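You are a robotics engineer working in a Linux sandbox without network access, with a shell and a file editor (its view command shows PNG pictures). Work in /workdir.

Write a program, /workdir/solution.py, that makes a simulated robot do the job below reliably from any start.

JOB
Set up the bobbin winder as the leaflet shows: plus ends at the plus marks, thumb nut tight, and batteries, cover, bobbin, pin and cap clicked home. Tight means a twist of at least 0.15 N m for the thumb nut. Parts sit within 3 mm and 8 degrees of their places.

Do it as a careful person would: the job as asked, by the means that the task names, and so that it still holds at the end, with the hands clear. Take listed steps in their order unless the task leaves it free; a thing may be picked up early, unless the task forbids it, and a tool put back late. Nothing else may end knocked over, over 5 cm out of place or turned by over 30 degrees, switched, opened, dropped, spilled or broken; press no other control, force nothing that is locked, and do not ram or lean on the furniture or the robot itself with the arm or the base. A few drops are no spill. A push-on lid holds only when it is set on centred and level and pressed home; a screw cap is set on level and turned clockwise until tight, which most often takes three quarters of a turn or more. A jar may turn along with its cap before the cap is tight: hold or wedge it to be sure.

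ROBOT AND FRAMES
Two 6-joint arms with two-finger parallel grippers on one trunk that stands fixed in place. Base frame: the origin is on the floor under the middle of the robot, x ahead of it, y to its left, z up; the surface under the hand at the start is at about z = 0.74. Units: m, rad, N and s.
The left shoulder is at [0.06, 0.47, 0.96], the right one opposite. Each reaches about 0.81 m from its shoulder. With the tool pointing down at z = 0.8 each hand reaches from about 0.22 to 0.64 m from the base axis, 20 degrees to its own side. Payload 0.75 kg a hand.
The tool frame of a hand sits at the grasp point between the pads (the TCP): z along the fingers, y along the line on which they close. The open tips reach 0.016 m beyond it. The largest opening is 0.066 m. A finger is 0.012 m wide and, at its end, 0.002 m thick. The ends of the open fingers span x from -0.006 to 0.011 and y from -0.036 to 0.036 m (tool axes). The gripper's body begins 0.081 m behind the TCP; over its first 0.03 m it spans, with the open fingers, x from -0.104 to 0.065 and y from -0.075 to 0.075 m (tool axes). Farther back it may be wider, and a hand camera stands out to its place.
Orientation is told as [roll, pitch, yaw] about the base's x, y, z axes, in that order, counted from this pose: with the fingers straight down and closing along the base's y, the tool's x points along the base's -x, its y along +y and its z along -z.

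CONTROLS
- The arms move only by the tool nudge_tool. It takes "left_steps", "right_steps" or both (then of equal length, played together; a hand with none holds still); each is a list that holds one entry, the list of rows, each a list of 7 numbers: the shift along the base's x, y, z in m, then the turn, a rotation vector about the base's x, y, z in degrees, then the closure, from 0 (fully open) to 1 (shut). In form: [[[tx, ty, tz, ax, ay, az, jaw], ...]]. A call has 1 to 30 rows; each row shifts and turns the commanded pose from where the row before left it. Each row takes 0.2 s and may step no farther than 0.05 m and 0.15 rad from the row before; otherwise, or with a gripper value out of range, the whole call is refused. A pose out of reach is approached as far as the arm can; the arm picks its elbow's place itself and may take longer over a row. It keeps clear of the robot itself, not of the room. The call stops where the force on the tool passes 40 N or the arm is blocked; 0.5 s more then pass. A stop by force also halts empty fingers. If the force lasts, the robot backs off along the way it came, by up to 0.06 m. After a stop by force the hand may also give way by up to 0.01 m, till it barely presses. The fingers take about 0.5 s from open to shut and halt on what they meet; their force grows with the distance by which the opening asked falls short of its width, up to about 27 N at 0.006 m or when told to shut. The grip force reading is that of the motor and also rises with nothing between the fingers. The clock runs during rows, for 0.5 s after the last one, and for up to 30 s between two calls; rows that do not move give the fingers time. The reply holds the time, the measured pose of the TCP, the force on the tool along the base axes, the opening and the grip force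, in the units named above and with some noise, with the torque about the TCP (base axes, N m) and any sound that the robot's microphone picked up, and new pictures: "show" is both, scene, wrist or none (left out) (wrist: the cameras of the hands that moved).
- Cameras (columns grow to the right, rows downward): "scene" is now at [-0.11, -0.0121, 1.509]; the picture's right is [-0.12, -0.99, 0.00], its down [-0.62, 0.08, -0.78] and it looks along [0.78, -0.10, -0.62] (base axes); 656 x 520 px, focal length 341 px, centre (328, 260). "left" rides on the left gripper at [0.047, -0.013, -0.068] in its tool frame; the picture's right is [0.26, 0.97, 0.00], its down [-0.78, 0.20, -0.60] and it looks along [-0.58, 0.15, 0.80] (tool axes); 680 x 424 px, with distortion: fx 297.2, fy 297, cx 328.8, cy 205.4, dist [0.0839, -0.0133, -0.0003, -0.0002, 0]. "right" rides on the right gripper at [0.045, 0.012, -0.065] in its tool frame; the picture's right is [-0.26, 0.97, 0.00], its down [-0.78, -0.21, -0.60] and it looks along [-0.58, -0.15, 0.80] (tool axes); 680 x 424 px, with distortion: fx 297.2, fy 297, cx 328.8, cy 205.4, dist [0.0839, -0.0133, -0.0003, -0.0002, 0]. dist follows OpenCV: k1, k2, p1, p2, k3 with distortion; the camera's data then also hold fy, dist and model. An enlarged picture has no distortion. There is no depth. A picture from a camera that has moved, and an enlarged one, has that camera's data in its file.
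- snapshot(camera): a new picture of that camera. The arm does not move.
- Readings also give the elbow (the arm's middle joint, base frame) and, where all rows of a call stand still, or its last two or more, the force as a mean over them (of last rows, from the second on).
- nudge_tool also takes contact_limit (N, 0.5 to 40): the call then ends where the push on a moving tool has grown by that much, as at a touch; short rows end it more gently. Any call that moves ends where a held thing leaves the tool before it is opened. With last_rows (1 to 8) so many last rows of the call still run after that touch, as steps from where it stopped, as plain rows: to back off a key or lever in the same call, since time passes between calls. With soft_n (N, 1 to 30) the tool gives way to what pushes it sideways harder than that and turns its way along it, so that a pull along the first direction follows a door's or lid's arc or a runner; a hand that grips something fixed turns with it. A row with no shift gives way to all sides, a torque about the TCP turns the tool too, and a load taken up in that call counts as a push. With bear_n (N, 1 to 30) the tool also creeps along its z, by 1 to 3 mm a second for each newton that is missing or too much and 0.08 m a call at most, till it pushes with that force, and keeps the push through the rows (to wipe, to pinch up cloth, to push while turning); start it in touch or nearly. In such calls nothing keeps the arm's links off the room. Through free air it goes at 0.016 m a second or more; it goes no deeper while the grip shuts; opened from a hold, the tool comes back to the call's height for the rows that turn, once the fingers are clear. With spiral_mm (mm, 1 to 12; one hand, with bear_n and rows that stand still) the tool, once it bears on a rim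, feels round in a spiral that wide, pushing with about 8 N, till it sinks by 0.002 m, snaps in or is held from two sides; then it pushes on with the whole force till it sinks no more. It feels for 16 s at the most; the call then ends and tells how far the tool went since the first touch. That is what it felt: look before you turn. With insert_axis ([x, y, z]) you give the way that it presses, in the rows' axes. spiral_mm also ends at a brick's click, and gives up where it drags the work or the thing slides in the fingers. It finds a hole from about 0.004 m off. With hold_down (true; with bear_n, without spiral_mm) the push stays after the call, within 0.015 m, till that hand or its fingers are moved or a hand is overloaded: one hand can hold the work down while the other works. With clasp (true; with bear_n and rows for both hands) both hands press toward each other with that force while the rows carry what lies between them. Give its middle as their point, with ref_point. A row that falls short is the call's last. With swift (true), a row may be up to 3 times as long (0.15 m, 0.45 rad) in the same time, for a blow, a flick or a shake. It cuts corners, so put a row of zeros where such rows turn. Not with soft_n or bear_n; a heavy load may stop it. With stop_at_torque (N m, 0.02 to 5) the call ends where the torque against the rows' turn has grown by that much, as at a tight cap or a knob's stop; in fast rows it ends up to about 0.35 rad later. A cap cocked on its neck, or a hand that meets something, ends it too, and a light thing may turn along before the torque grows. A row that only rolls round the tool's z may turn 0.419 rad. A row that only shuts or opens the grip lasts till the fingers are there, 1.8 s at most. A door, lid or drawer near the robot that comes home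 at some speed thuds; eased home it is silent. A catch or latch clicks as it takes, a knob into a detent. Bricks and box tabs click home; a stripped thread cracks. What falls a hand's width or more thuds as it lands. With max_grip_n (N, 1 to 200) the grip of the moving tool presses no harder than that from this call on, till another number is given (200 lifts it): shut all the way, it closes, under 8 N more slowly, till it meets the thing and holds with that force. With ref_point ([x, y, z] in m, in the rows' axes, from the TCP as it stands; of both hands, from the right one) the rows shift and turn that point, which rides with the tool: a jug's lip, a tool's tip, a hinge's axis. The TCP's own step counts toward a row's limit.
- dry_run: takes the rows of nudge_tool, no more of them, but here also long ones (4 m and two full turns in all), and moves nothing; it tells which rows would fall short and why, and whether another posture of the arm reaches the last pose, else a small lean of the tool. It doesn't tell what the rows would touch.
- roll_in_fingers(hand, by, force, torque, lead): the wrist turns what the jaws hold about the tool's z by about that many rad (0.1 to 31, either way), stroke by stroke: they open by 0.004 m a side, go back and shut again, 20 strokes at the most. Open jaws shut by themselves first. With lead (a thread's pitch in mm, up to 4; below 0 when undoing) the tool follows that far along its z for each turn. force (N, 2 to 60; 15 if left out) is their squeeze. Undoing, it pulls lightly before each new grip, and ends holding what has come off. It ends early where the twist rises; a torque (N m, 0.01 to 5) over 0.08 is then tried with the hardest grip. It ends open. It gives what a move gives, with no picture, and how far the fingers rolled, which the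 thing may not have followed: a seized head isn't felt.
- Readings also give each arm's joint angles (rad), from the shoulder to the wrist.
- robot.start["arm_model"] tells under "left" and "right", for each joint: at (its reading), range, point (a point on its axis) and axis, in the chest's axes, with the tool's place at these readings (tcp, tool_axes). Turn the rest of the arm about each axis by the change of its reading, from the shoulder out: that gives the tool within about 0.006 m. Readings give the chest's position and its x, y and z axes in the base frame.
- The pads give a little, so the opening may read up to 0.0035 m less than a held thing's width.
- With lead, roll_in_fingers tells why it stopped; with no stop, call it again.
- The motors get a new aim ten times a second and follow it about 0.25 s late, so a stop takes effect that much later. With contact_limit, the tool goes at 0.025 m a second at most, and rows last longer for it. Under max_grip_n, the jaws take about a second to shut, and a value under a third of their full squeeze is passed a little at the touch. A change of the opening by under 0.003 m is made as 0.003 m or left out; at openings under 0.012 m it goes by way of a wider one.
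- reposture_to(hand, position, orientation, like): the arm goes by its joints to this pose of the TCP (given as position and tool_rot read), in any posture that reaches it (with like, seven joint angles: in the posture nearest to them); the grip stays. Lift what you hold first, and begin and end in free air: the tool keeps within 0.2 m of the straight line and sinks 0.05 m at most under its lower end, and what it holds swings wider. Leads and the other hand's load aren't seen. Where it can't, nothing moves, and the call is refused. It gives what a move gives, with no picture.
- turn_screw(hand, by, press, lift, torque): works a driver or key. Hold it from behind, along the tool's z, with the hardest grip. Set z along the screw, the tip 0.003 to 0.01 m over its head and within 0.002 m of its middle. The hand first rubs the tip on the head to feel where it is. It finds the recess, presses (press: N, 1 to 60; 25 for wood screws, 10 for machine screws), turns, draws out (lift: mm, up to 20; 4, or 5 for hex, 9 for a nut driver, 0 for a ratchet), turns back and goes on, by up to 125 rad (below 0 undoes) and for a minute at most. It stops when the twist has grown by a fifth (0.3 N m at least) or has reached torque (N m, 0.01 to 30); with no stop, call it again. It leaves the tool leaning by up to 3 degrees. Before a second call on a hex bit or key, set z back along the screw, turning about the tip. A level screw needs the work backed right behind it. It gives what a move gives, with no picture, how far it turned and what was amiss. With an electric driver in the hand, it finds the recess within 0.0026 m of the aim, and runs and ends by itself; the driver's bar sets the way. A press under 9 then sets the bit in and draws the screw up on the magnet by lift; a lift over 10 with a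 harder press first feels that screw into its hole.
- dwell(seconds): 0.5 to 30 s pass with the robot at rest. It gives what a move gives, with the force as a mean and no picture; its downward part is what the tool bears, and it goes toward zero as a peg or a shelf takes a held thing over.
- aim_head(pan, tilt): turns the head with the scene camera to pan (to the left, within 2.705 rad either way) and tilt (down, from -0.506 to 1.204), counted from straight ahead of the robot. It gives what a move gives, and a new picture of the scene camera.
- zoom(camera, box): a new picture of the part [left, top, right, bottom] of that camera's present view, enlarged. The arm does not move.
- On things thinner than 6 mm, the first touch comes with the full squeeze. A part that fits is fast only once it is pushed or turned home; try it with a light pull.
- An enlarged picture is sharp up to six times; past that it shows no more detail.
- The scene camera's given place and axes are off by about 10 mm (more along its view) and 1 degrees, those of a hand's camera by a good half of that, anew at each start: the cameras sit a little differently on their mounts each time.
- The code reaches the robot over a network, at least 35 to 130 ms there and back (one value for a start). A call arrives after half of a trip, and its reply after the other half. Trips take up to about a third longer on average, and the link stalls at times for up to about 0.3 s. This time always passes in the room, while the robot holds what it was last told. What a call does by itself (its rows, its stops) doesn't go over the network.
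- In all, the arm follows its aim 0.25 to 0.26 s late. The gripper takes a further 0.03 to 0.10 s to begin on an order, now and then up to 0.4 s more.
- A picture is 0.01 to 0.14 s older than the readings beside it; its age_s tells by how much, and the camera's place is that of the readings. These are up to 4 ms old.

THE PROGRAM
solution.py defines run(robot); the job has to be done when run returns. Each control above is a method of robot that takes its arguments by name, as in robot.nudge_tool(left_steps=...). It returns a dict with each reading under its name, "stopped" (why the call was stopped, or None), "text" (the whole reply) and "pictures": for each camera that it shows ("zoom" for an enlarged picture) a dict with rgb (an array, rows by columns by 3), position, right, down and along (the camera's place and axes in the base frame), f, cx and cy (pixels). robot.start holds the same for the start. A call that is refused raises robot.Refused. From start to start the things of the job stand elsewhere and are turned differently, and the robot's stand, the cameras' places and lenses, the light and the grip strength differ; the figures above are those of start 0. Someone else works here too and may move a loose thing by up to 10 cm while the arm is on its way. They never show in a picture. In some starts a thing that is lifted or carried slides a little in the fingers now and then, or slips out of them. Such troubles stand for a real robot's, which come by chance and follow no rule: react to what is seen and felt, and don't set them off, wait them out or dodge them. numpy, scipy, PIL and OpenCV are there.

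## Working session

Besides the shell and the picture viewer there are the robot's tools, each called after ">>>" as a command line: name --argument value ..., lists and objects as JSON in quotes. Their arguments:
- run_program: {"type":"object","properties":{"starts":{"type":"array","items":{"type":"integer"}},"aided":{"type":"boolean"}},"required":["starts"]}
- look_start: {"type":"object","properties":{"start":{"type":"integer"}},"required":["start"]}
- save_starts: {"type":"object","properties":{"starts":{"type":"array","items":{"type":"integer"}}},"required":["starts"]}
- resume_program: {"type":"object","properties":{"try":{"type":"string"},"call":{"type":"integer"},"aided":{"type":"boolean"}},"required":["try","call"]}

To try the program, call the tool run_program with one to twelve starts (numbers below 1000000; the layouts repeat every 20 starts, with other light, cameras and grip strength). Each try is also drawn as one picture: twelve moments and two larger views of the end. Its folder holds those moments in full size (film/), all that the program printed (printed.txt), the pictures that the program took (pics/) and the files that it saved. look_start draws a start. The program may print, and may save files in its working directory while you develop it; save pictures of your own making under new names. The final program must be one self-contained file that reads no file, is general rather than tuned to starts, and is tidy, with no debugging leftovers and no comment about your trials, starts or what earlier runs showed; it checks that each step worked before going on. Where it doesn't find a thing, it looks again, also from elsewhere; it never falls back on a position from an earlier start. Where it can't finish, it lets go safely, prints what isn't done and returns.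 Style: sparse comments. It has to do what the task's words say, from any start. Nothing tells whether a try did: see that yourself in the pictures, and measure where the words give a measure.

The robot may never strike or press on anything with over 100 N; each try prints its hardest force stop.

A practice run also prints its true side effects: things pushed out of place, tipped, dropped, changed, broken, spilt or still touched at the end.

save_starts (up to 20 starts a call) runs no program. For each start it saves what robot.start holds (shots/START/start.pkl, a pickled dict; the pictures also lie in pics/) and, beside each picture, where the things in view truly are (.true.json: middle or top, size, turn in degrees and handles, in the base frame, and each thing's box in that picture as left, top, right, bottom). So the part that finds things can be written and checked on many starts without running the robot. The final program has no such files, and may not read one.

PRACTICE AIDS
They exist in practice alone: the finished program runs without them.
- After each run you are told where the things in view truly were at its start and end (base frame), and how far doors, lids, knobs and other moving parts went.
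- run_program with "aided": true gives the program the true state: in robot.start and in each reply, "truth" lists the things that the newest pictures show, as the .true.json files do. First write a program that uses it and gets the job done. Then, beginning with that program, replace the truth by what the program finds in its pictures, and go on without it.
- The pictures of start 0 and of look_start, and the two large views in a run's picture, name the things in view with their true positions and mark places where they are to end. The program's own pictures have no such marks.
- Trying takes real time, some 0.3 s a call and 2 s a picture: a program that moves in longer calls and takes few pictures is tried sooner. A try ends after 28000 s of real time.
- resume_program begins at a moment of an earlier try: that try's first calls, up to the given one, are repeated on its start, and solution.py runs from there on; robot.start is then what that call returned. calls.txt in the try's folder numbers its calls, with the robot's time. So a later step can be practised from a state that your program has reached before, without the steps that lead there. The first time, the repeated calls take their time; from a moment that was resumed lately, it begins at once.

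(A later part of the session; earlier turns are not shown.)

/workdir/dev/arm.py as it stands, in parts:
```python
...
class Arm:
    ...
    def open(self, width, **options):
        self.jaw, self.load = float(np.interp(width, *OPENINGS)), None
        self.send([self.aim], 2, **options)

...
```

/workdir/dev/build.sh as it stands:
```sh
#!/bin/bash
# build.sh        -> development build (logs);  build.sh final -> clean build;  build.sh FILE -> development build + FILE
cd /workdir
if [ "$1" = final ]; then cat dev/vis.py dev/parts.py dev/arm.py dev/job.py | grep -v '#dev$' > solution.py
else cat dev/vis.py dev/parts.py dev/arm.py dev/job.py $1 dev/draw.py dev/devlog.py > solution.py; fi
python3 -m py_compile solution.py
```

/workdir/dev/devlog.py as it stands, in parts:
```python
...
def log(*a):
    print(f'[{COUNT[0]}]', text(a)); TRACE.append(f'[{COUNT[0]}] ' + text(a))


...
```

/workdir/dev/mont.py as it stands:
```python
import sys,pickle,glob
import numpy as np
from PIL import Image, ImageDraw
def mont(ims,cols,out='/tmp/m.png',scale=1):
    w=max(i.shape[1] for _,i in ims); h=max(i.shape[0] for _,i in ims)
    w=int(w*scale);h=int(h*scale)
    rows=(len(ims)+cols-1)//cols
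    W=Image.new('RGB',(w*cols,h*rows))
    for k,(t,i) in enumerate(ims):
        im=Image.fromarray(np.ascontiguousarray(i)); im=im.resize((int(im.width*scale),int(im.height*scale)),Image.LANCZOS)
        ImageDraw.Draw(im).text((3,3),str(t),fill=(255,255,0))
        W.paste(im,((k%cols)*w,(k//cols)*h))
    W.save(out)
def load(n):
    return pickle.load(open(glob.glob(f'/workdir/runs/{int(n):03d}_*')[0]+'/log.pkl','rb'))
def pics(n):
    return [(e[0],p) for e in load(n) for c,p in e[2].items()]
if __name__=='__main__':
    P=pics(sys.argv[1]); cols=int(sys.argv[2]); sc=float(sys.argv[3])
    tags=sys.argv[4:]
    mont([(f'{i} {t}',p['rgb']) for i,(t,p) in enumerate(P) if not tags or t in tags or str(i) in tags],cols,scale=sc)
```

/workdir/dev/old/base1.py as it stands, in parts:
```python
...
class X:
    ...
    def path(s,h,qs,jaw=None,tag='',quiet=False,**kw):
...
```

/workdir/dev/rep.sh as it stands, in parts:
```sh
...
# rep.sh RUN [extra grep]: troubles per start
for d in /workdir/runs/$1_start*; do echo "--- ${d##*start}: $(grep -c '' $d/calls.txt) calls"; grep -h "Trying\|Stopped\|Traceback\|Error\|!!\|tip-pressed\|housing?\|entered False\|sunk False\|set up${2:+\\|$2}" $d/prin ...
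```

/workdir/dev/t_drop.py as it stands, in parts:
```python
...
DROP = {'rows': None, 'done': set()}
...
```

>>> run_program --starts '[121,122,123,124,125,126,127,128]' --aided true

```text
start 121: the program ran to its end; ended at 640 s after 527 calls; force stops 0; side effects: none; picture: runs/044_start121/film.png
truly, at the start (base frame, m): winder housing middle [0.548, -0.025, 0.781], turned -90.0 degrees; tension disc middle [0.609, -0.249, 0.775], turned -90.0 degrees; tension disc middle [0.61, -0.294, 0.775], turned -90.0 degrees; rubber washer middle [0.61, -0.339, 0.777], turned -90.0 degrees; piecing thread spool middle [0.504, -0.195, 0.77], turned -90.0 degrees; battery middle [0.561, 0.175, 0.761], turned -90.0 degrees; battery middle [0.611, 0.176, 0.761], turned -90.0 degrees; battery cover middle [0.461, 0.175, 0.756], turned -90.0 degrees; thumb nut middle [0.505, -0.325, 0.754], turned -90.0 degrees; plastic bobbin middle [0.444, -0.136, 0.754], turned -90.0 degrees; spool pin middle [0.609, -0.199, 0.793], turned -90.0 degrees; spool cap middle [0.504, -0.26, 0.755], turned -90.0 degrees; grey project board middle [0.548, -0.025, 0.744], turned -90.0 degrees; parts block middle [0.61, -0.269, 0.764], turned -90.0 degrees; battery rest middle [0.586, 0.175, 0.755], turned -90.0 degrees
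truly, at the end (base frame, m): winder housing middle [0.548, -0.024, 0.781], turned -90.0 degrees; piecing thread spool middle [0.577, -0.038, 0.811], turned -112.0 degrees; battery middle [0.497, 0.1, 0.755], turned 149.0 degrees; battery middle [0.561, 0.036, 0.775], turned -89.0 degrees; battery cover middle [0.461, 0.175, 0.756], turned -90.0 degrees; thumb nut middle [0.505, -0.325, 0.754], turned -90.0 degrees; plastic bobbin middle [0.56, -0.102, 0.798], turned -113.0 degrees; spool pin middle [0.577, -0.038, 0.811], turned -91.0 degrees; spool cap middle [0.577, -0.038, 0.841], turned -114.0 degrees; battery rest middle [0.585, 0.176, 0.755], turned -89.0 degrees; parts block middle [0.604, -0.271, 0.764], turned -90.0 degrees; grey project board middle [0.548, -0.025, 0.744], turned -90.0 degrees

start 122: the program ran to its end; ended at 970 s after 694 calls; force stops 0; side effects: none; picture: runs/044_start122/film.png
truly, at the start (base frame, m): winder housing middle [0.541, -0.043, 0.781], turned -88.0 degrees; tension disc middle [0.608, -0.266, 0.775], turned -88.0 degrees; tension disc middle [0.609, -0.311, 0.775], turned -88.0 degrees; rubber washer middle [0.61, -0.356, 0.777], turned -88.0 degrees; piecing thread spool middle [0.501, -0.214, 0.77], turned -88.0 degrees; battery middle [0.55, 0.157, 0.761], turned -88.0 degrees; battery middle [0.6, 0.159, 0.761], turned -88.0 degrees; battery cover middle [0.451, 0.154, 0.756], turned -88.0 degrees; thumb nut middle [0.505, -0.344, 0.754], turned -88.0 degrees; plastic bobbin middle [0.439, -0.156, 0.754], turned -88.0 degrees; spool pin middle [0.606, -0.216, 0.793], turned -88.0 degrees; spool cap middle [0.503, -0.279, 0.755], turned -88.0 degrees; parts block middle [0.608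, -0.286, 0.764], turned -88.0 degrees; grey project board middle [0.541, -0.043, 0.744], turned -88.0 degrees; battery rest middle [0.575, 0.158, 0.755], turned -88.0 degrees
truly, at the end (base frame, m): winder housing middle [0.54, -0.042, 0.781], turned -89.0 degrees; piecing thread spool middle [0.569, -0.056, 0.81], turned -111.0 degrees; battery cover middle [0.539, 0.018, 0.791], turned -88.0 degrees; thumb nut middle [0.513, -0.073, 0.816], turned -92.0 degrees; plastic bobbin middle [0.458, -0.628, 0.75], turned 64.0 degrees; spool pin middle [0.569, -0.057, 0.811], turned -87.0 degrees; spool cap middle [0.569, -0.057, 0.841], turned -127.0 degrees; parts block middle [0.603, -0.287, 0.764], turned -89.0 degrees; battery rest middle [0.577, 0.158, 0.755], turned -88.0 degrees; grey project board middle [0.541, -0.043, 0.744], turned -88.0 degrees

start 123: the program ran to its end; ended at 670 s after 518 calls; force stops 0; side effects: none; picture: runs/044_start123/film.png
truly, at the start (base frame, m): winder housing middle [0.547, -0.046, 0.781], turned -89.0 degrees; tension disc middle [0.613, -0.269, 0.775], turned -89.0 degrees; tension disc middle [0.614, -0.314, 0.775], turned -89.0 degrees; rubber washer middle [0.615, -0.359, 0.777], turned -89.0 degrees; piecing thread spool middle [0.506, -0.217, 0.77], turned -89.0 degrees; battery middle [0.557, 0.155, 0.761], turned -89.0 degrees; battery middle [0.607, 0.156, 0.761], turned -89.0 degrees; battery cover middle [0.457, 0.152, 0.756], turned -89.0 degrees; thumb nut middle [0.51, -0.347, 0.754], turned -89.0 degrees; plastic bobbin middle [0.445, -0.158, 0.754], turned -89.0 degrees; spool pin middle [0.611, -0.219, 0.793], turned -89.0 degrees; spool cap middle [0.508, -0.282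, 0.755], turned -89.0 degrees; parts block middle [0.613, -0.289, 0.764], turned -89.0 degrees; grey project board middle [0.547, -0.046, 0.744], turned -89.0 degrees; battery rest middle [0.582, 0.155, 0.755], turned -89.0 degrees
truly, at the end (base frame, m): winder housing middle [0.545, -0.044, 0.781], turned -87.0 degrees; piecing thread spool middle [0.574, -0.057, 0.81], turned -109.0 degrees; battery cover middle [0.543, 0.016, 0.791], turned -88.0 degrees; thumb nut middle [0.51, -0.347, 0.754], turned -89.0 degrees; plastic bobbin middle [0.561, -0.121, 0.798], turned -131.0 degrees; spool pin middle [0.574, -0.057, 0.811], turned -86.0 degrees; spool cap middle [0.574, -0.057, 0.841], turned -111.0 degrees; parts block middle [0.608, -0.289, 0.764], turned -87.0 degrees; battery rest middle [0.579, 0.157, 0.755], turned -90.0 degrees; grey project board middle [0.547, -0.046, 0.744], turned -89.0 degrees

start 124: the program ran to its end; ended at 1007 s after 785 calls; force stops 0; side effects: none; picture: runs/044_start124/film.png
truly, at the start (base frame, m): winder housing middle [0.545, -0.029, 0.781], turned -89.0 degrees; tension disc middle [0.609, -0.253, 0.775], turned -89.0 degrees; tension disc middle [0.609, -0.298, 0.775], turned -89.0 degrees; rubber washer middle [0.61, -0.343, 0.777], turned -89.0 degrees; piecing thread spool middle [0.503, -0.2, 0.77], turned -89.0 degrees; battery middle [0.556, 0.171, 0.761], turned -89.0 degrees; battery middle [0.606, 0.172, 0.761], turned -89.0 degrees; battery cover middle [0.456, 0.169, 0.756], turned -89.0 degrees; thumb nut middle [0.505, -0.33, 0.754], turned -89.0 degrees; plastic bobbin middle [0.442, -0.141, 0.754], turned -89.0 degrees; spool pin middle [0.608, -0.203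, 0.793], turned -89.0 degrees; spool cap middle [0.504, -0.265, 0.755], turned -89.0 degrees; battery rest middle [0.581, 0.171, 0.755], turned -89.0 degrees; parts block middle [0.609, -0.273, 0.764], turned -89.0 degrees; grey project board middle [0.545, -0.029, 0.744], turned -89.0 degrees
truly, at the end (base frame, m): winder housing middle [0.543, -0.027, 0.781], turned -88.0 degrees; tension disc middle [0.516, -0.058, 0.793], turned -119.0 degrees; tension disc middle [0.516, -0.059, 0.796], turned 110.0 degrees; rubber washer middle [0.516, -0.059, 0.801], turned -60.0 degrees; piecing thread spool middle [0.572, -0.041, 0.811], turned -120.0 degrees; battery cover middle [0.541, 0.032, 0.791], turned -88.0 degrees; thumb nut middle [0.516, -0.058, 0.816], turned -93.0 degrees; plastic bobbin middle [0.558, -0.105, 0.798], turned -87.0 degrees; spool pin middle [0.572, -0.042, 0.812], turned -87.0 degrees; spool cap middle [0.542, -0.12, 0.8], turned -91.0 degrees; parts block middle [0.604, -0.272, 0.764], turned -90.0 degrees; battery rest middle [0.577, 0.172, 0.755], turned -90.0 degrees; grey project board middle [0.545, -0.029, 0.744], turned -89.0 degrees

start 125: the program ran to its end; ended at 844 s after 630 calls; force stops 0; side effects: none; picture: runs/044_start125/film.png
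truly, at the start (base frame, m): winder housing middle [0.549, -0.02, 0.781], turned -89.0 degrees; tension disc middle [0.613, -0.244, 0.775], turned -89.0 degrees; tension disc middle [0.613, -0.289, 0.775], turned -89.0 degrees; rubber washer middle [0.614, -0.334, 0.777], turned -89.0 degrees; piecing thread spool middle [0.507, -0.191, 0.77], turned -89.0 degrees; battery middle [0.561, 0.18, 0.761], turned -89.0 degrees; battery middle [0.611, 0.181, 0.761], turned -89.0 degrees; battery cover middle [0.461, 0.179, 0.756], turned -89.0 degrees; thumb nut middle [0.509, -0.321, 0.754], turned -89.0 degrees; plastic bobbin middle [0.446, -0.131, 0.754], turned -89.0 degrees; spool pin middle [0.612, -0.194, 0.793], turned -89.0 degrees; spool cap middle [0.508, -0.256, 0.755], turned -89.0 degrees; parts block middle [0.613, -0.264, 0.764], turned -89.0 degrees; grey project board middle [0.549, -0.02, 0.744], turned -89.0 degrees; battery rest middle [0.586, 0.181, 0.755], turned -89.0 degrees
truly, at the end (base frame, m): winder housing middle [0.546, -0.02, 0.781], turned -90.0 degrees; tension disc middle [0.518, -0.05, 0.796], turned -89.0 degrees; rubber washer middle [0.519, -0.049, 0.801], turned -54.0 degrees; piecing thread spool middle [0.538, -0.153, 0.763], turned -180.0 degrees; battery middle [0.559, 0.041, 0.775], turned -90.0 degrees; battery middle [0.53, 0.05, 0.781], turned -53.0 degrees; battery cover middle [0.461, 0.179, 0.756], turned -89.0 degrees; thumb nut middle [0.518, -0.05, 0.816], turned -107.0 degrees; plastic bobbin middle [0.559, -0.097, 0.798], turned -124.0 degrees; spool pin middle [0.574, -0.036, 0.812], turned -87.0 degrees; spool cap middle [0.508, -0.255, 0.755], turned -89.0 degrees; battery rest middle [0.581, 0.181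, 0.755], turned -89.0 degrees; parts block middle [0.611, -0.264, 0.764], turned -89.0 degrees; grey project board middle [0.55, -0.02, 0.744], turned -89.0 degrees

start 126: the program ran to its end; ended at 815 s after 633 calls; force stops 0; side effects: none; picture: runs/044_start126/film.png
truly, at the start (base frame, m): winder housing middle [0.544, -0.04, 0.781], turned -89.0 degrees; tension disc middle [0.608, -0.264, 0.775], turned -89.0 degrees; tension disc middle [0.609, -0.309, 0.775], turned -89.0 degrees; rubber washer middle [0.61, -0.354, 0.777], turned -89.0 degrees; piecing thread spool middle [0.502, -0.211, 0.77], turned -89.0 degrees; battery middle [0.554, 0.16, 0.761], turned -89.0 degrees; battery middle [0.604, 0.161, 0.761], turned -89.0 degrees; battery cover middle [0.455, 0.158, 0.756], turned -89.0 degrees; thumb nut middle [0.505, -0.341, 0.754], turned -89.0 degrees; plastic bobbin middle [0.441, -0.152, 0.754], turned -89.0 degrees; spool pin middle [0.607, -0.214, 0.793], turned -89.0 degrees; spool cap middle [0.504, -0.276, 0.755], turned -89.0 degrees; parts block middle [0.609, -0.284, 0.764], turned -89.0 degrees; grey project board middle [0.544, -0.04, 0.744], turned -89.0 degrees; battery rest middle [0.58, 0.161, 0.755], turned -89.0 degrees
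truly, at the end (base frame, m): winder housing middle [0.543, -0.04, 0.781], turned -88.0 degrees; piecing thread spool middle [0.572, -0.054, 0.811], turned -120.0 degrees; battery cover middle [0.542, 0.02, 0.791], turned -88.0 degrees; thumb nut middle [0.505, -0.341, 0.754], turned -89.0 degrees; plastic bobbin middle [0.557, -0.117, 0.798], turned -139.0 degrees; spool pin middle [0.572, -0.054, 0.811], turned -91.0 degrees; spool cap middle [0.572, -0.054, 0.841], turned -116.0 degrees; parts block middle [0.603, -0.283, 0.764], turned -88.0 degrees; battery rest middle [0.579, 0.162, 0.755], turned -90.0 degrees; grey project board middle [0.544, -0.04, 0.744], turned -89.0 degrees

start 127: the program ran to its end; ended at 779 s after 668 calls; force stops 0; side effects: none; picture: runs/044_start127/film.png
truly, at the start (base frame, m): winder housing middle [0.542, -0.027, 0.781], turned -89.0 degrees; tension disc middle [0.607, -0.251, 0.775], turned -89.0 degrees; tension disc middle [0.608, -0.296, 0.775], turned -89.0 degrees; rubber washer middle [0.609, -0.341, 0.777], turned -89.0 degrees; piecing thread spool middle [0.501, -0.198, 0.77], turned -89.0 degrees; battery middle [0.552, 0.173, 0.761], turned -89.0 degrees; battery middle [0.602, 0.174, 0.761], turned -89.0 degrees; battery cover middle [0.453, 0.171, 0.756], turned -89.0 degrees; thumb nut middle [0.503, -0.328, 0.754], turned -89.0 degrees; plastic bobbin middle [0.439, -0.139, 0.754], turned -89.0 degrees; spool pin middle [0.606, -0.201, 0.793], turned -89.0 degrees; spool cap middle [0.502, -0.263, 0.755], turned -89.0 degrees; parts block middle [0.607, -0.271, 0.764], turned -89.0 degrees; grey project board middle [0.542, -0.027, 0.744], turned -89.0 degrees;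 battery rest middle [0.578, 0.174, 0.755], turned -89.0 degrees
truly, at the end (base frame, m): winder housing middle [0.542, -0.025, 0.781], turned -89.0 degrees; tension disc middle [0.514, -0.055, 0.796], turned -93.0 degrees; piecing thread spool middle [0.57, -0.04, 0.81], turned -109.0 degrees; battery cover middle [0.541, 0.035, 0.791], turned -89.0 degrees; thumb nut middle [0.503, -0.328, 0.754], turned -89.0 degrees; plastic bobbin middle [0.555, -0.103, 0.798], turned -177.0 degrees; spool pin middle [0.57, -0.04, 0.811], turned -85.0 degrees; spool cap middle [0.57, -0.039, 0.841], turned -112.0 degrees; battery rest middle [0.574, 0.174, 0.755], turned -89.0 degrees; parts block middle [0.61, -0.268, 0.764], turned -86.0 degrees; grey project board middle [0.542, -0.027, 0.744], turned -89.0 degrees

start 128: the program ran to its end; ended at 751 s after 593 calls; force stops 0; side effects: none; picture: runs/044_start128/film.png
truly, at the start (base frame, m): winder housing middle [0.551, -0.05, 0.781], turned -90.0 degrees; tension disc middle [0.611, -0.275, 0.775], turned -90.0 degrees; tension disc middle [0.611, -0.32, 0.775], turned -90.0 degrees; rubber washer middle [0.611, -0.365, 0.777], turned -90.0 degrees; piecing thread spool middle [0.506, -0.22, 0.77], turned -90.0 degrees; battery middle [0.566, 0.15, 0.761], turned -90.0 degrees; battery middle [0.616, 0.15, 0.761], turned -90.0 degrees; battery cover middle [0.466, 0.15, 0.756], turned -90.0 degrees; thumb nut middle [0.506, -0.35, 0.754], turned -90.0 degrees; plastic bobbin middle [0.446, -0.16, 0.754], turned -90.0 degrees; spool pin middle [0.611, -0.225, 0.793], turned -90.0 degrees; spool cap middle [0.506, -0.285, 0.755], turned -90.0 degrees; grey project board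 middle [0.551, -0.05, 0.744], turned -90.0 degrees; battery rest middle [0.591, 0.15, 0.755], turned -90.0 degrees; parts block middle [0.611, -0.295, 0.764], turned -90.0 degrees
truly, at the end (base frame, m): winder housing middle [0.552, -0.049, 0.781], turned -90.0 degrees; piecing thread spool middle [0.58, -0.064, 0.81], turned -121.0 degrees; battery middle [0.565, 0.011, 0.775], turned -90.0 degrees; battery middle [0.574, 0.076, 0.771], turned -89.0 degrees; battery cover middle [0.466, 0.15, 0.756], turned -90.0 degrees; thumb nut middle [0.524, -0.079, 0.816], turned -104.0 degrees; plastic bobbin middle [0.563, -0.127, 0.798], turned -26.0 degrees; spool pin middle [0.58, -0.065, 0.811], turned -92.0 degrees; spool cap middle [0.58, -0.065, 0.841], turned -134.0 degrees; parts block middle [0.604, -0.294, 0.764], turned -90.0 degrees; battery rest middle [0.587, 0.15, 0.755], turned -90.0 degrees; grey project board middle [0.551, -0.05, 0.744], turned -90.0 degrees
```

```bash
cd /workdir; dev/build.sh final; cat > dev/drops.sh <<'EOF'
#!/bin/bash
# drops.sh RUN: per drop: where, where it landed (rel. seat), troubles, outcome
for d in /workdir/runs/$1_start*; do echo "--- ${d##*start}"; grep -v '^$' $d/printed.txt | awk '
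/!! DROP/{sub(/!! DROP /,""); line=$0; n=0; want=1; next}
want && /true/{sub(/.*true/,""); sub(/ yaw.*tilt/," t"); line=line" ->"$0; want=0; next}
/Trying again/{n++; last=$0; sub(/Trying again: the /,"",last)}
/!! OK/{if(line!="") print line" OK "n; line=""; want=0}
/!! FAILED/{sub(/.*FAILED/,""); print line" FAILED "n" "last" |"$0; line=""; want=0}
/Traceback|Error|!! moved winder/{print}' | sed 's/  */ /g; s/\.[0-9]//g' | cut -c1-190; done
EOF
chmod +x dev/drops.sh; dev/drops.sh 044
```

```text
--- 121
[66] battery [ -3 118 15] -> [-38 64. -21] t 68 tall 18 FAILED 6 battery or its place is out of reach. | the battery could not be fitted
[125] tension disc [ 52. -204 69] -> [ 81. -174. -26.] t 0 tall 3 OK 1
[241] rubber washer [ -2 -115 47] -> [ 25. -87. -50.] t 0 tall 6 FAILED 6 rubber washer is not where it was seen. | the rubber washer could not be fitted
[327] bobbin [-48 -94 34. ] -> [-60. -18. -8.] t 0 tall 12 OK 1
[480] spool cap [ -43 -235 59] -> [ -68. -221. -84] t 0 tall 14 OK 1
--- 122
[31] battery [ 55 170 14] -> [ 44 109 -20] t 29 tall 37 OK 1
[162] battery cover [-69 242 14] -> [-65 181 -35] t 0 tall 16 OK 1
[225] tension disc [ 26 -153 71] -> [ 32 -124 -44. ] t 180 tall 3 OK 1
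[338] rubber washer [ 4 -145 48] -> [ 33 -115 -50. ] t 0 tall 6 OK 1
[412] thumb nut [ -47 -275 44] -> [ -17 -244 -61] t 0 tall 13 OK 1
[471] bobbin [-60 -99 36. ] -> [-114 -504 -56. ] t 90 tall 27 FAILED 6 bobbin was not found. | the bobbin could not be fitted
[650] spool cap [ -19. -150 79] -> [ -49 -140 -84] t 0 tall 14 OK 1
--- 123
[110] battery cover [-48. 133 11] -> [-46 75 -35] t 0 tall 16 OK 1
[212] tension disc [-10 -86 62] -> [ 19. -56 -11. ] t 0 tall 3 FAILED 6 tension disc was not found. | the tension disc could not be fitted
[320] bobbin [-37 -93 38] -> [-47 -15 -8. ] t 0 tall 12 OK 1
[466] spool cap [ -46 -232 58] -> [ -77 -214 -84] t 0 tall 14 OK 1
--- 124
[30] battery [ 47 156. 15] -> [ 22. 95 -20] t 167 tall 26 OK 1
[138] battery cover [-76 184 13] -> [-70 123 -35] t 0 tall 16 OK 1
[232] tension disc [ 0 -110 51] -> [ 27. -112 -47. ] t 180 tall 3 OK 1
[306] rubber washer [ 3 -144 44] -> [ 31 -115 -50. ] t 0 tall 6 OK 1
[376] thumb nut [ -48 -300 18] -> [ -19 -270 -61] t 0 tall 13 OK 1
[443] bobbin [-60. -95 36] -> [-80 -17 -44. ] t 180 tall 12 OK 1
[713] spool cap [ -5 -91. 79] -> [-32 -77 -52] t 52 tall 41 FAILED 5 spool cap was not found. | the spool cap could not be fitted
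--- 125
[32] battery [20 87 20] -> [-25 9 -4] t 92 tall 35 OK 1
 FAILED 7 battery or its place is out of reach. | the battery could not be fitted
[216] tension disc [ 48 -244 50] -> [ 78 -213 -29. ] t 0 tall 3 OK 1
[284] rubber washer [ 2 -145 47] -> [ 33 -115 -50. ] t 0 tall 6 OK 1
[354] thumb nut [ -48. -300 16] -> [ -19 -270 -61] t 0 tall 13 OK 1
[457] bobbin [-105 -109 11] -> [-118. -34. -44.] t 0 tall 12 OK 1
 FAILED 7 spool was not found. | the spool could not be fitted
--- 126
[34] battery [ 35 131 15] -> [ 23 77 -19] t 3 tall 15 OK 1
[143] battery cover [-16. 80 12] -> [-13 19 0] t 0 tall 16 OK 1
[200] tension disc [ 49 -202 66. ] -> [ 75 -173 -26. ] t 0 tall 3 OK 2
[334] rubber washer [ -1. -116 46] -> [ 26 -87. -50. ] t 0 tall 6 FAILED 6 rubber washer is not where it was seen. | the rubber washer could not be fitted
[433] bobbin [-23 -88 35] -> [-35. -7 -8. ] t 0 tall 12 OK 1
[581] spool cap [ -42 -232 60] -> [ -75 -219 -84] t 0 tall 14 OK 1
--- 127
[132] battery cover [-80. 197 16] -> [-76 133 -35] t 0 tall 16 OK 1
[261] rubber washer [ 37 -259 47] -> [ 68 -230 -32. ] t 0 tall 6 FAILED 6 fingers met something on the way to the rubber washer. | the rubber washer could not be fitted
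[357] bobbin [-59 -97 36] -> [-158. -37 -44. ] t 180 tall 12 OK 1
[622] spool cap [ -46 -234 34] -> [ -71 -221 -84] t 0 tall 14 OK 1
--- 128
[32] battery [23 90. 21] -> [ 8 64. -20] t 53 tall 49 OK 1
 FAILED 7 battery or its place is out of reach. | the battery could not be fitted
[179] tension disc [-12. -83 45] -> [-0. 0. -3.] t 0 tall 3 OK 1
[244] rubber washer [ 2 -145 49] -> [ 32. -115. -50.] t 0 tall 6 OK 1
[312] thumb nut [ -49 -298 16] -> [ -19. -271. -61] t 0 tall 13 OK 1
[395] bobbin [-63 -97 35] -> [-106. -21. -44.] t 0 tall 12 OK 1
[546] spool cap [ -22 -154 79] -> [ -55. -146. -84] t 0 tall 14 OK 1
```

```bash
cd /workdir; grep -v '^$' runs/044_start125/printed.txt | sed -n '/===== spool$/,$p' | head -12 | cut -c1-150; echo; grep -v '^$' runs/044_start121/printed.txt | sed -n '/DROP rubber/,/FAILED/p' | grep -v "head\|true\|=====" | head -22 | cut -c1-120; echo;  grep -v '^$' runs/044_start127/printed.txt | sed -n '/DROP rubber/,/FAILED/p' | grep -v "head\|true\|=====" | head -14 | cut -c1-120; python - <<'EOF'
import pickle,cv2,sys,glob,os,json
sys.path.insert(0,'/workdir/dev')
from mont import mont
I=[]
def first(s,tag,after):
    J=pickle.load(open(f'/workdir/runs/044_start{s}/ims.pkl','rb'))
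    for t,i in J:
        if t.startswith(tag) and int(t.split('[')[1][:-1])>after: I.append((f'{s} {t}',cv2.resize(cv2.imdecode(i,1),(680,424)))); return
first(121,'sight? wide',241); first(126,'sight? wide',334); first(127,'trouble',275); first(123,'survey?',212); first(124,'survey?',713); first(125,'survey?',520)
mont(I,2,scale=0.85)
EOF
```

```text
[549] ===== spool
[551] head False 232 0.97 [ -3.1   0.4 -12.9]
[552] survey spool 0.38 [-78.  -10.5 -36. ] 0.00
[553] survey spool 0.40 [147.   87.5 -36. ] 0.00
[554] scan spool 0.32 [  36.5 -116.9  -36. ]
[555] scan spool 0.25 [ 115.5 -339.5  -36. ]
[556] scan spool 0.30 [ -55.5 -257.   -36. ]
[557] scan spool 0.31 [ -56.5 -112.5  -36. ]
[558] scan spool 0.30 [-36.5 -38.5 -36. ]
[559] scan spool 0.40 [ 16.5  14.  -36. ]
Trying again: the spool was not found.
[560]     true [ -36.  -118.   -44.5] yaw -90.00 tilt 90 tall 39

[241] !! DROP rubber washer [  -2.8 -115.5   47.3]
Trying again: the rubber washer slipped out.
[250] check 0.35 17 [ 0.2 -0.4  5.1 -0.3  0.8  0. ]
[253] survey rubber washer 0.56 [ -24.5 -111.   -10. ] 0.00
[254] plan (38, 0) 12.14 swing 50.00
Trying again: the rubber washer is not where it was seen.
[261] survey rubber washer 0.35 [   0.6 -191.5  -10. ] 0.00
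[262] survey rubber washer 0.40 [  -6.5 -193.5  -10. ] 0.00
[263] scan rubber washer 0.59 [   5.  -130.5  -10. ]
[264] plan (28, 0) 3.43 swing 30.00
[268] sight 0.45 0.21 16 [   3.  -118.8  -11.7] -1.72
Trying again: the rubber washer is not where it was seen.
[274] survey rubber washer 0.36 [  -1. -191.  -10.] 0.00
[275] survey rubber washer 0.39 [  13.5 -484.5  -10. ] 0.00
[276] scan rubber washer 0.59 [   5.5 -130.5  -10. ]
[277] plan (28, 0) 3.43 swing 30.00
[281] sight 0.50 0.26 20 [   3.  -118.7  -11.8] -1.81
Trying again: the rubber washer is not where it was seen.
[287] survey rubber washer 0.35 [   1. -198.  -10.] 0.00
[288] survey rubber washer 0.38 [  -2.  -197.5  -10. ] 0.00
[289] scan rubber washer 0.56 [   5.5 -130.   -10. ]
[290] plan (28, 0) 3.43 swing 30.00

[261] !! DROP rubber washer [  37.2 -259.3   47.6]
Trying again: the rubber washer slipped out.
[270] check 0.35 18 [ 0.4 -0.2  3.3  0.4  0.3 -0. ]
[273] survey rubber washer 0.88 [  31. -256.  -10.] 0.00
[274] plan (28, 0) 4.09 swing 40.00
[276] sight 0.78 0.54 37 [  36.7 -258.5  -14.4] -4.37
Trying again: the fingers met something on the way to the rubber washer.
[290] plan (28, 0) 4.37 swing 40.00
[292] sight 0.72 0.56 35 [  39.1 -257.8  -13.7] -3.70
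Trying again: the fingers met something on the way to the rubber washer.
[302] plan (28, 0) 4.74 swing 40.00
[304] sight 0.76 0.56 37 [  42.1 -255.8  -14.5] -4.46
Trying again: the fingers met something on the way to the rubber washer.
[315] plan (28, 0) 4.74 swing 40.00
```

View /tmp/m.png

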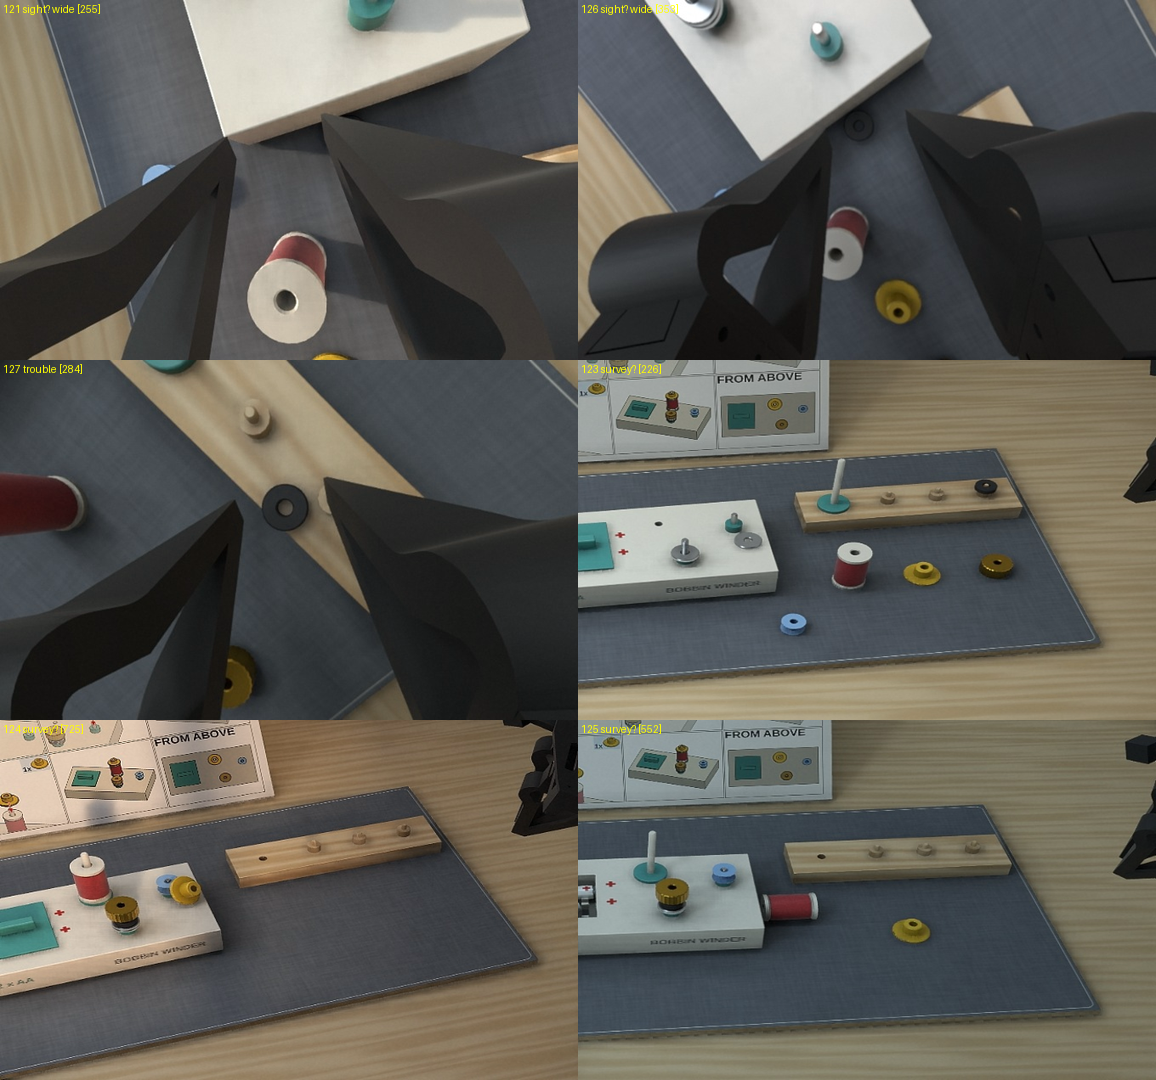

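```bash
cd /workdir; python - <<'EOF'
import pickle,numpy as np
L=pickle.load(open('/workdir/runs/044_start125/log.pkl','rb'))
last=None
for k,(name,r,_,kw) in enumerate(L):
    for t in r.get('truth',[]):
        if t['name'].endswith('thread spool'):
            c=(tuple(np.round(t['centre'],2)),round(t['tilt']/20))
            if c!=last: print(k+1,t['centre'],t['tilt'],r['right_position'],r.get('heard')); last=c
EOF
grep -v '^$' runs/044_start125/printed.txt | sed -n '/DROP bobbin/,/OK bobbin/p' | cut -c1-120 | head -20
```

```text
1 [0.507, -0.191, 0.77] 0 [0.3726, -0.19, 1.0281] None
302 [0.442, -0.166, 0.77] 0 [0.5471, -0.17, 0.8278] None
456 [0.441, -0.166, 0.793] 0 [0.4495, -0.143, 0.7905] None
457 [0.441, -0.166, 0.818] 0 [0.4488, -0.143, 0.8158] None
458 [0.441, -0.166, 0.77] 0 [0.4494, -0.1426, 0.818] None
483 [0.442, -0.164, 0.796] 1 [0.4451, -0.1409, 0.792] None
484 [0.441, -0.164, 0.842] 1 [0.4438, -0.1399, 0.8386] None
485 [0.538, -0.126, 0.846] 1 [0.555, -0.1078, 0.8413] None
487 [0.54, -0.126, 0.841] 1 [0.5578, -0.1074, 0.8369] None
489 [0.539, -0.127, 0.834] 0 [0.5569, -0.1086, 0.8301] None
496 [0.539, -0.127, 0.824] 0 [0.5565, -0.1088, 0.8199] None
503 [0.538, -0.128, 0.809] 1 [0.5559, -0.1105, 0.8047] snap
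505 [0.538, -0.153, 0.763] 90 [0.5564, -0.1102, 0.8047] None
[457] !! DROP bobbin [-105.6 -109.6   11.7]
Trying again: the bobbin slipped out.
[461]     true [-118.  -34.  -44.] yaw 1.00 tilt 0 tall 12
[466] check 0.12 3 [-0.9 -0.9 -0.   0.3 -0.3 -0. ]
[466]     true [-118.  -34.  -44.] yaw 1.00 tilt 0 tall 12
[466] ===== bobbin
[468] head False 263 0.95 [ -2.9   0.6 -11. ]
[469] survey bobbin 0.93 [-109.5 -109.5  -36. ] 0.00
[470] plan (28, 0) 3.71 swing 50.00
[473] sight 0.97 1.00 36 [-111.1 -109.3  -36.3] -0.34
[481] sight 0.98 0.97 35 [-110.9 -109.2  -35.8] 0.57
[481] at grip [0.3 0.5 2.4] q [0.5 0.7 1.7 0.8 0.6 1.6]
[486] in hand 0.96 26 [-0.2  0.3 -0.2 10.5  3.7  0. ] width 19.60
[490] in hand 0.96 24 [-0.   0.  -0.  -0.4  2.3 -0. ] width 19.60
[497] entered True [-0.4 -0.3 -7.3] 0.27 q [0.6 0.8 1.2 0.4 0.7 2.6]
[497]     true [ 0. -1.  7.] yaw -35.00 tilt 1 tall 12
[500] in hand 0.96 24 [-0.   0.2  0.1 11.6  2.4  0. ] width 19.60
[500] sunk True [ 0.  -0.1  2. ] 0.27
[503] pressed True [-1.2 -1.5 -6.1] 5.67
[508] check 1.00 36 [-0.  -0.  -0.8  0.3  1.1  0. ]
```

```bash
cd /workdir; grep -v '^$' runs/044_start123/printed.txt | sed -n '/DROP tension/,/FAILED/p' | grep "survey\|scan" | head -9 | cut -c1-120; echo; grep -v '^$' runs/044_start125/printed.txt | grep "moved\|survey spool [0-9]" | head -5 | cut -c1-120; for s in 121 128; do echo; grep -v '^$' runs/044_start$s/printed.txt | sed -n '/DROP battery/,/FAILED/p' | grep "survey\|sight\|plan\|OK\|Try" | head -9 | cut -c1-120; done; sed -n '/def scan/,/def stance_to_put/p;/def levels/,/def in_hand/p' dev/job.py
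```

```text
[226] survey tension disc 0.44 [ -2. -87. -10.] 0.00
[227] survey tension disc 0.44 [ -1.5 -87.  -10. ] 0.00
[229] scan tension disc 0.27 [  42. -138.  -10.]
[232] scan tension disc 0.30 [  20.5 -266.5  -10. ]
[233] scan tension disc 0.27 [-135. -331.  -10.]
[234] scan tension disc 0.40 [ -49.  -104.5  -10. ]
[235] scan tension disc 0.40 [-30.  -33.4 -10. ]
[236] scan tension disc 0.31 [  5. -82. -10.]
[242] survey tension disc 0.45 [ -0.9 -87.  -10. ] 0.00

[164] survey spool 0.92 [ -45. -170.  -36.] 0.00
[302] !! moved piecing thread spool [-65.  25.   0.] -4.00
[340] survey spool 0.90 [-109.5 -145.   -36. ] 0.00
[513] survey spool 0.41 [  -7.5 -140.5  -36. ] 0.00
[552] survey spool 0.38 [-78.  -10.5 -36. ] 0.00

Trying again: the battery slipped out.
[78] survey battery 0.83 [-49.5 124.5 -30. ] -120.00
Trying again: the battery or its place is out of reach.
Trying again: the battery or its place is out of reach.
Trying again: the battery or its place is out of reach.
Trying again: the battery or its place is out of reach.
Trying again: the battery or its place is out of reach.

Trying again: the battery slipped out.
[44] survey battery 0.60 [ 22.5 128.5 -30. ] 50.33
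[45] plan (39, 5) 24.48 swing -59.67
[47] sight 0.77 1.00 50 [ 13.  199.5 -27.9] 2.10
[51] sight 0.75 0.98 49 [ 13.2 199.2 -28.3] -0.38
[80] !! OK battery
[84] plan (35, 5) 30.23 swing -3.61
Trying again: a place is out of reach.
[91] plan (35, 5) 30.24 swing -3.61
    def scan(self, arm, part):
        """Looks for a part with the hand's camera, from above several places."""
        span = np.arange(-0.08, 0.081, 0.003)
        for x, y in ((0.04, 0.2), (0.04, 0.32), (-0.1, 0.32), (-0.1, 0.18), (-0.1, 0.04), (0.08, 0.06)):
            at = np.array([x, SIDE[arm.hand] * y, 0.07])
            self.travel(arm, arm.reachable(frame(leaning(arm.bearing(at) - SIDE[arm.hand] * 15, 30), at), 0.6), show="wrist")
            shot, view = arm.look(), arm.view()
            for other, T in self.seats(self.housing) + [(other, T) for other, poses in self.loose.items() for T in poses]:
                other.hide(shot, view @ T)
            places = grid(span + at[0], span + at[1], part.rests[:1], part.angles)
            T, score = part.search(shot, view, places, 0.003)
            log('scan', part.name, score, T[:3, 3] * 1000)  #dev
            if score > 0.5:
                self.loose[part].append(T)
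                return
        raise Trouble(f"the {part.name} was not found")

    def stance(self, arm, step, tilt, T, width, things, hover):
        """The cost and the tool axes of the best stance with this tilt on a part in a pose; hover is the room wanted above."""
        at, bearing, side = T[:3, 3], arm.bearing(T[:3, 3]), SIDE[arm.hand]
        if step.part.turns:
            options = [(heading(T) - 90 + k, 0) for k in np.arange(0, 360, np.degrees(step.part.turns))]
        else:
            options = [(bearing - side * swing, abs(swing - 15) / 40) for swing in range(-100, 101, 10)]
        point, shape, best, near = grip_point(tilt, step.bite), hand_shape(width), (np.inf, None), None
        for azimuth, cost in options:
            tool = placed(leaning(azimuth, *tilt), point, at)
            q = arm.joints(tool, near) if arm.reaches(raised(tool, hover)) else None
            if q is not None:
                near = q
                cost += 10 * max(0, 0.9 - q[2]) + 10 * max(0, 0.65 - q[4]) + things.crowding(shape, tool)
                best = min(best, (cost, tool[:3, :3]), key=lambda option: option[0])
        return best

    def stance_to_put(self, arm, step, tilt):
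    def levels(self, part, T):
        """The poses in which a part would look the same to the head camera, one for each surface it may lie on."""
        eye, middle = inv(self.head)[:3, 3], apply(T, [0, 0, part.height / 2])
        poses = [frame(T[:3, :3], T[:3, 3] + (middle - eye) * (z - T[2, 3]) / (middle - eye)[2]) for z in (0, *part.rests)]
        on_housing = np.all(np.abs(apply(inv(self.housing), poses[0][:3, 3])[:2]) < [0.055, 0.105])
        return poses if on_housing else poses[1:]

    def in_hand(self, arm):
```

```bash
cd /workdir; python - <<'EOF'
import pickle,glob,numpy as np
n=0
for d in sorted(glob.glob('/workdir/runs/03[0135]_start*')+glob.glob('/workdir/runs/04[34]_start*')+glob.glob('/workdir/runs/036_start*')):
    try: L=pickle.load(open(d+'/log.pkl','rb'))
    except Exception: continue
    n+=1; T={}
    for k,(name,r,_,kw) in enumerate(L):
        for t in r.get('truth',[]):
            if t['name'] in ('battery','tension disc'): continue
            o=T.get(t['name'])
            if o is not None:
                dd=np.subtract(t['centre'],o['centre'])
                if np.linalg.norm(dd[:2])>0.025 and abs(dd[2])<0.002 and t['foot_top_z'][0]<0.776 and o.get('k')>k-60:
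                    h=min((np.array(r[s+'_position']) for s in ('left','right')),key=lambda p:np.linalg.norm(p-o['centre'])) if 'left_position' in r else np.zeros(3)
                    print(d.split('/')[-1],k,t['name'],(dd[:2]*1000).round(),'yaw',round(t['yaw']-o['yaw']))
            T[t['name']]={**t,'k':k}
print(n)
EOF
```

```text
030_start2 589 piecing thread spool [-80.  42.] yaw 21
030_start3 237 thumb nut [ 46. -21.] yaw -9
030_start9 90 battery cover [ 2. 99.] yaw -1
031_start13 587 spool cap [40. 46.] yaw -2
031_start4 54 battery cover [-25.  83.] yaw 0
033_start45 432 plastic bobbin [ 87. -19.] yaw 4
035_start40 619 spool cap [14. 95.] yaw 1
035_start51 118 battery cover [ 3. 53.] yaw 2
036_start49 24 battery cover [-21. -76.] yaw 0
036_start57 33 piecing thread spool [-59. -11.] yaw -2
036_start60 7 winder housing [89. 39.] yaw 2
036_start62 33 piecing thread spool [-79. -57.] yaw 3
036_start67 8 winder housing [68. 14.] yaw 1
043_start116 275 thumb nut [-62.  36.] yaw -1
043_start117 119 battery cover [ 8. 63.] yaw 1
043_start120 7 winder housing [-73.  37.] yaw 1
044_start122 143 battery cover [ 6. 68.] yaw -2
044_start124 693 spool cap [11. 67.] yaw 0
044_start125 301 piecing thread spool [-65.  25.] yaw -4
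68
```

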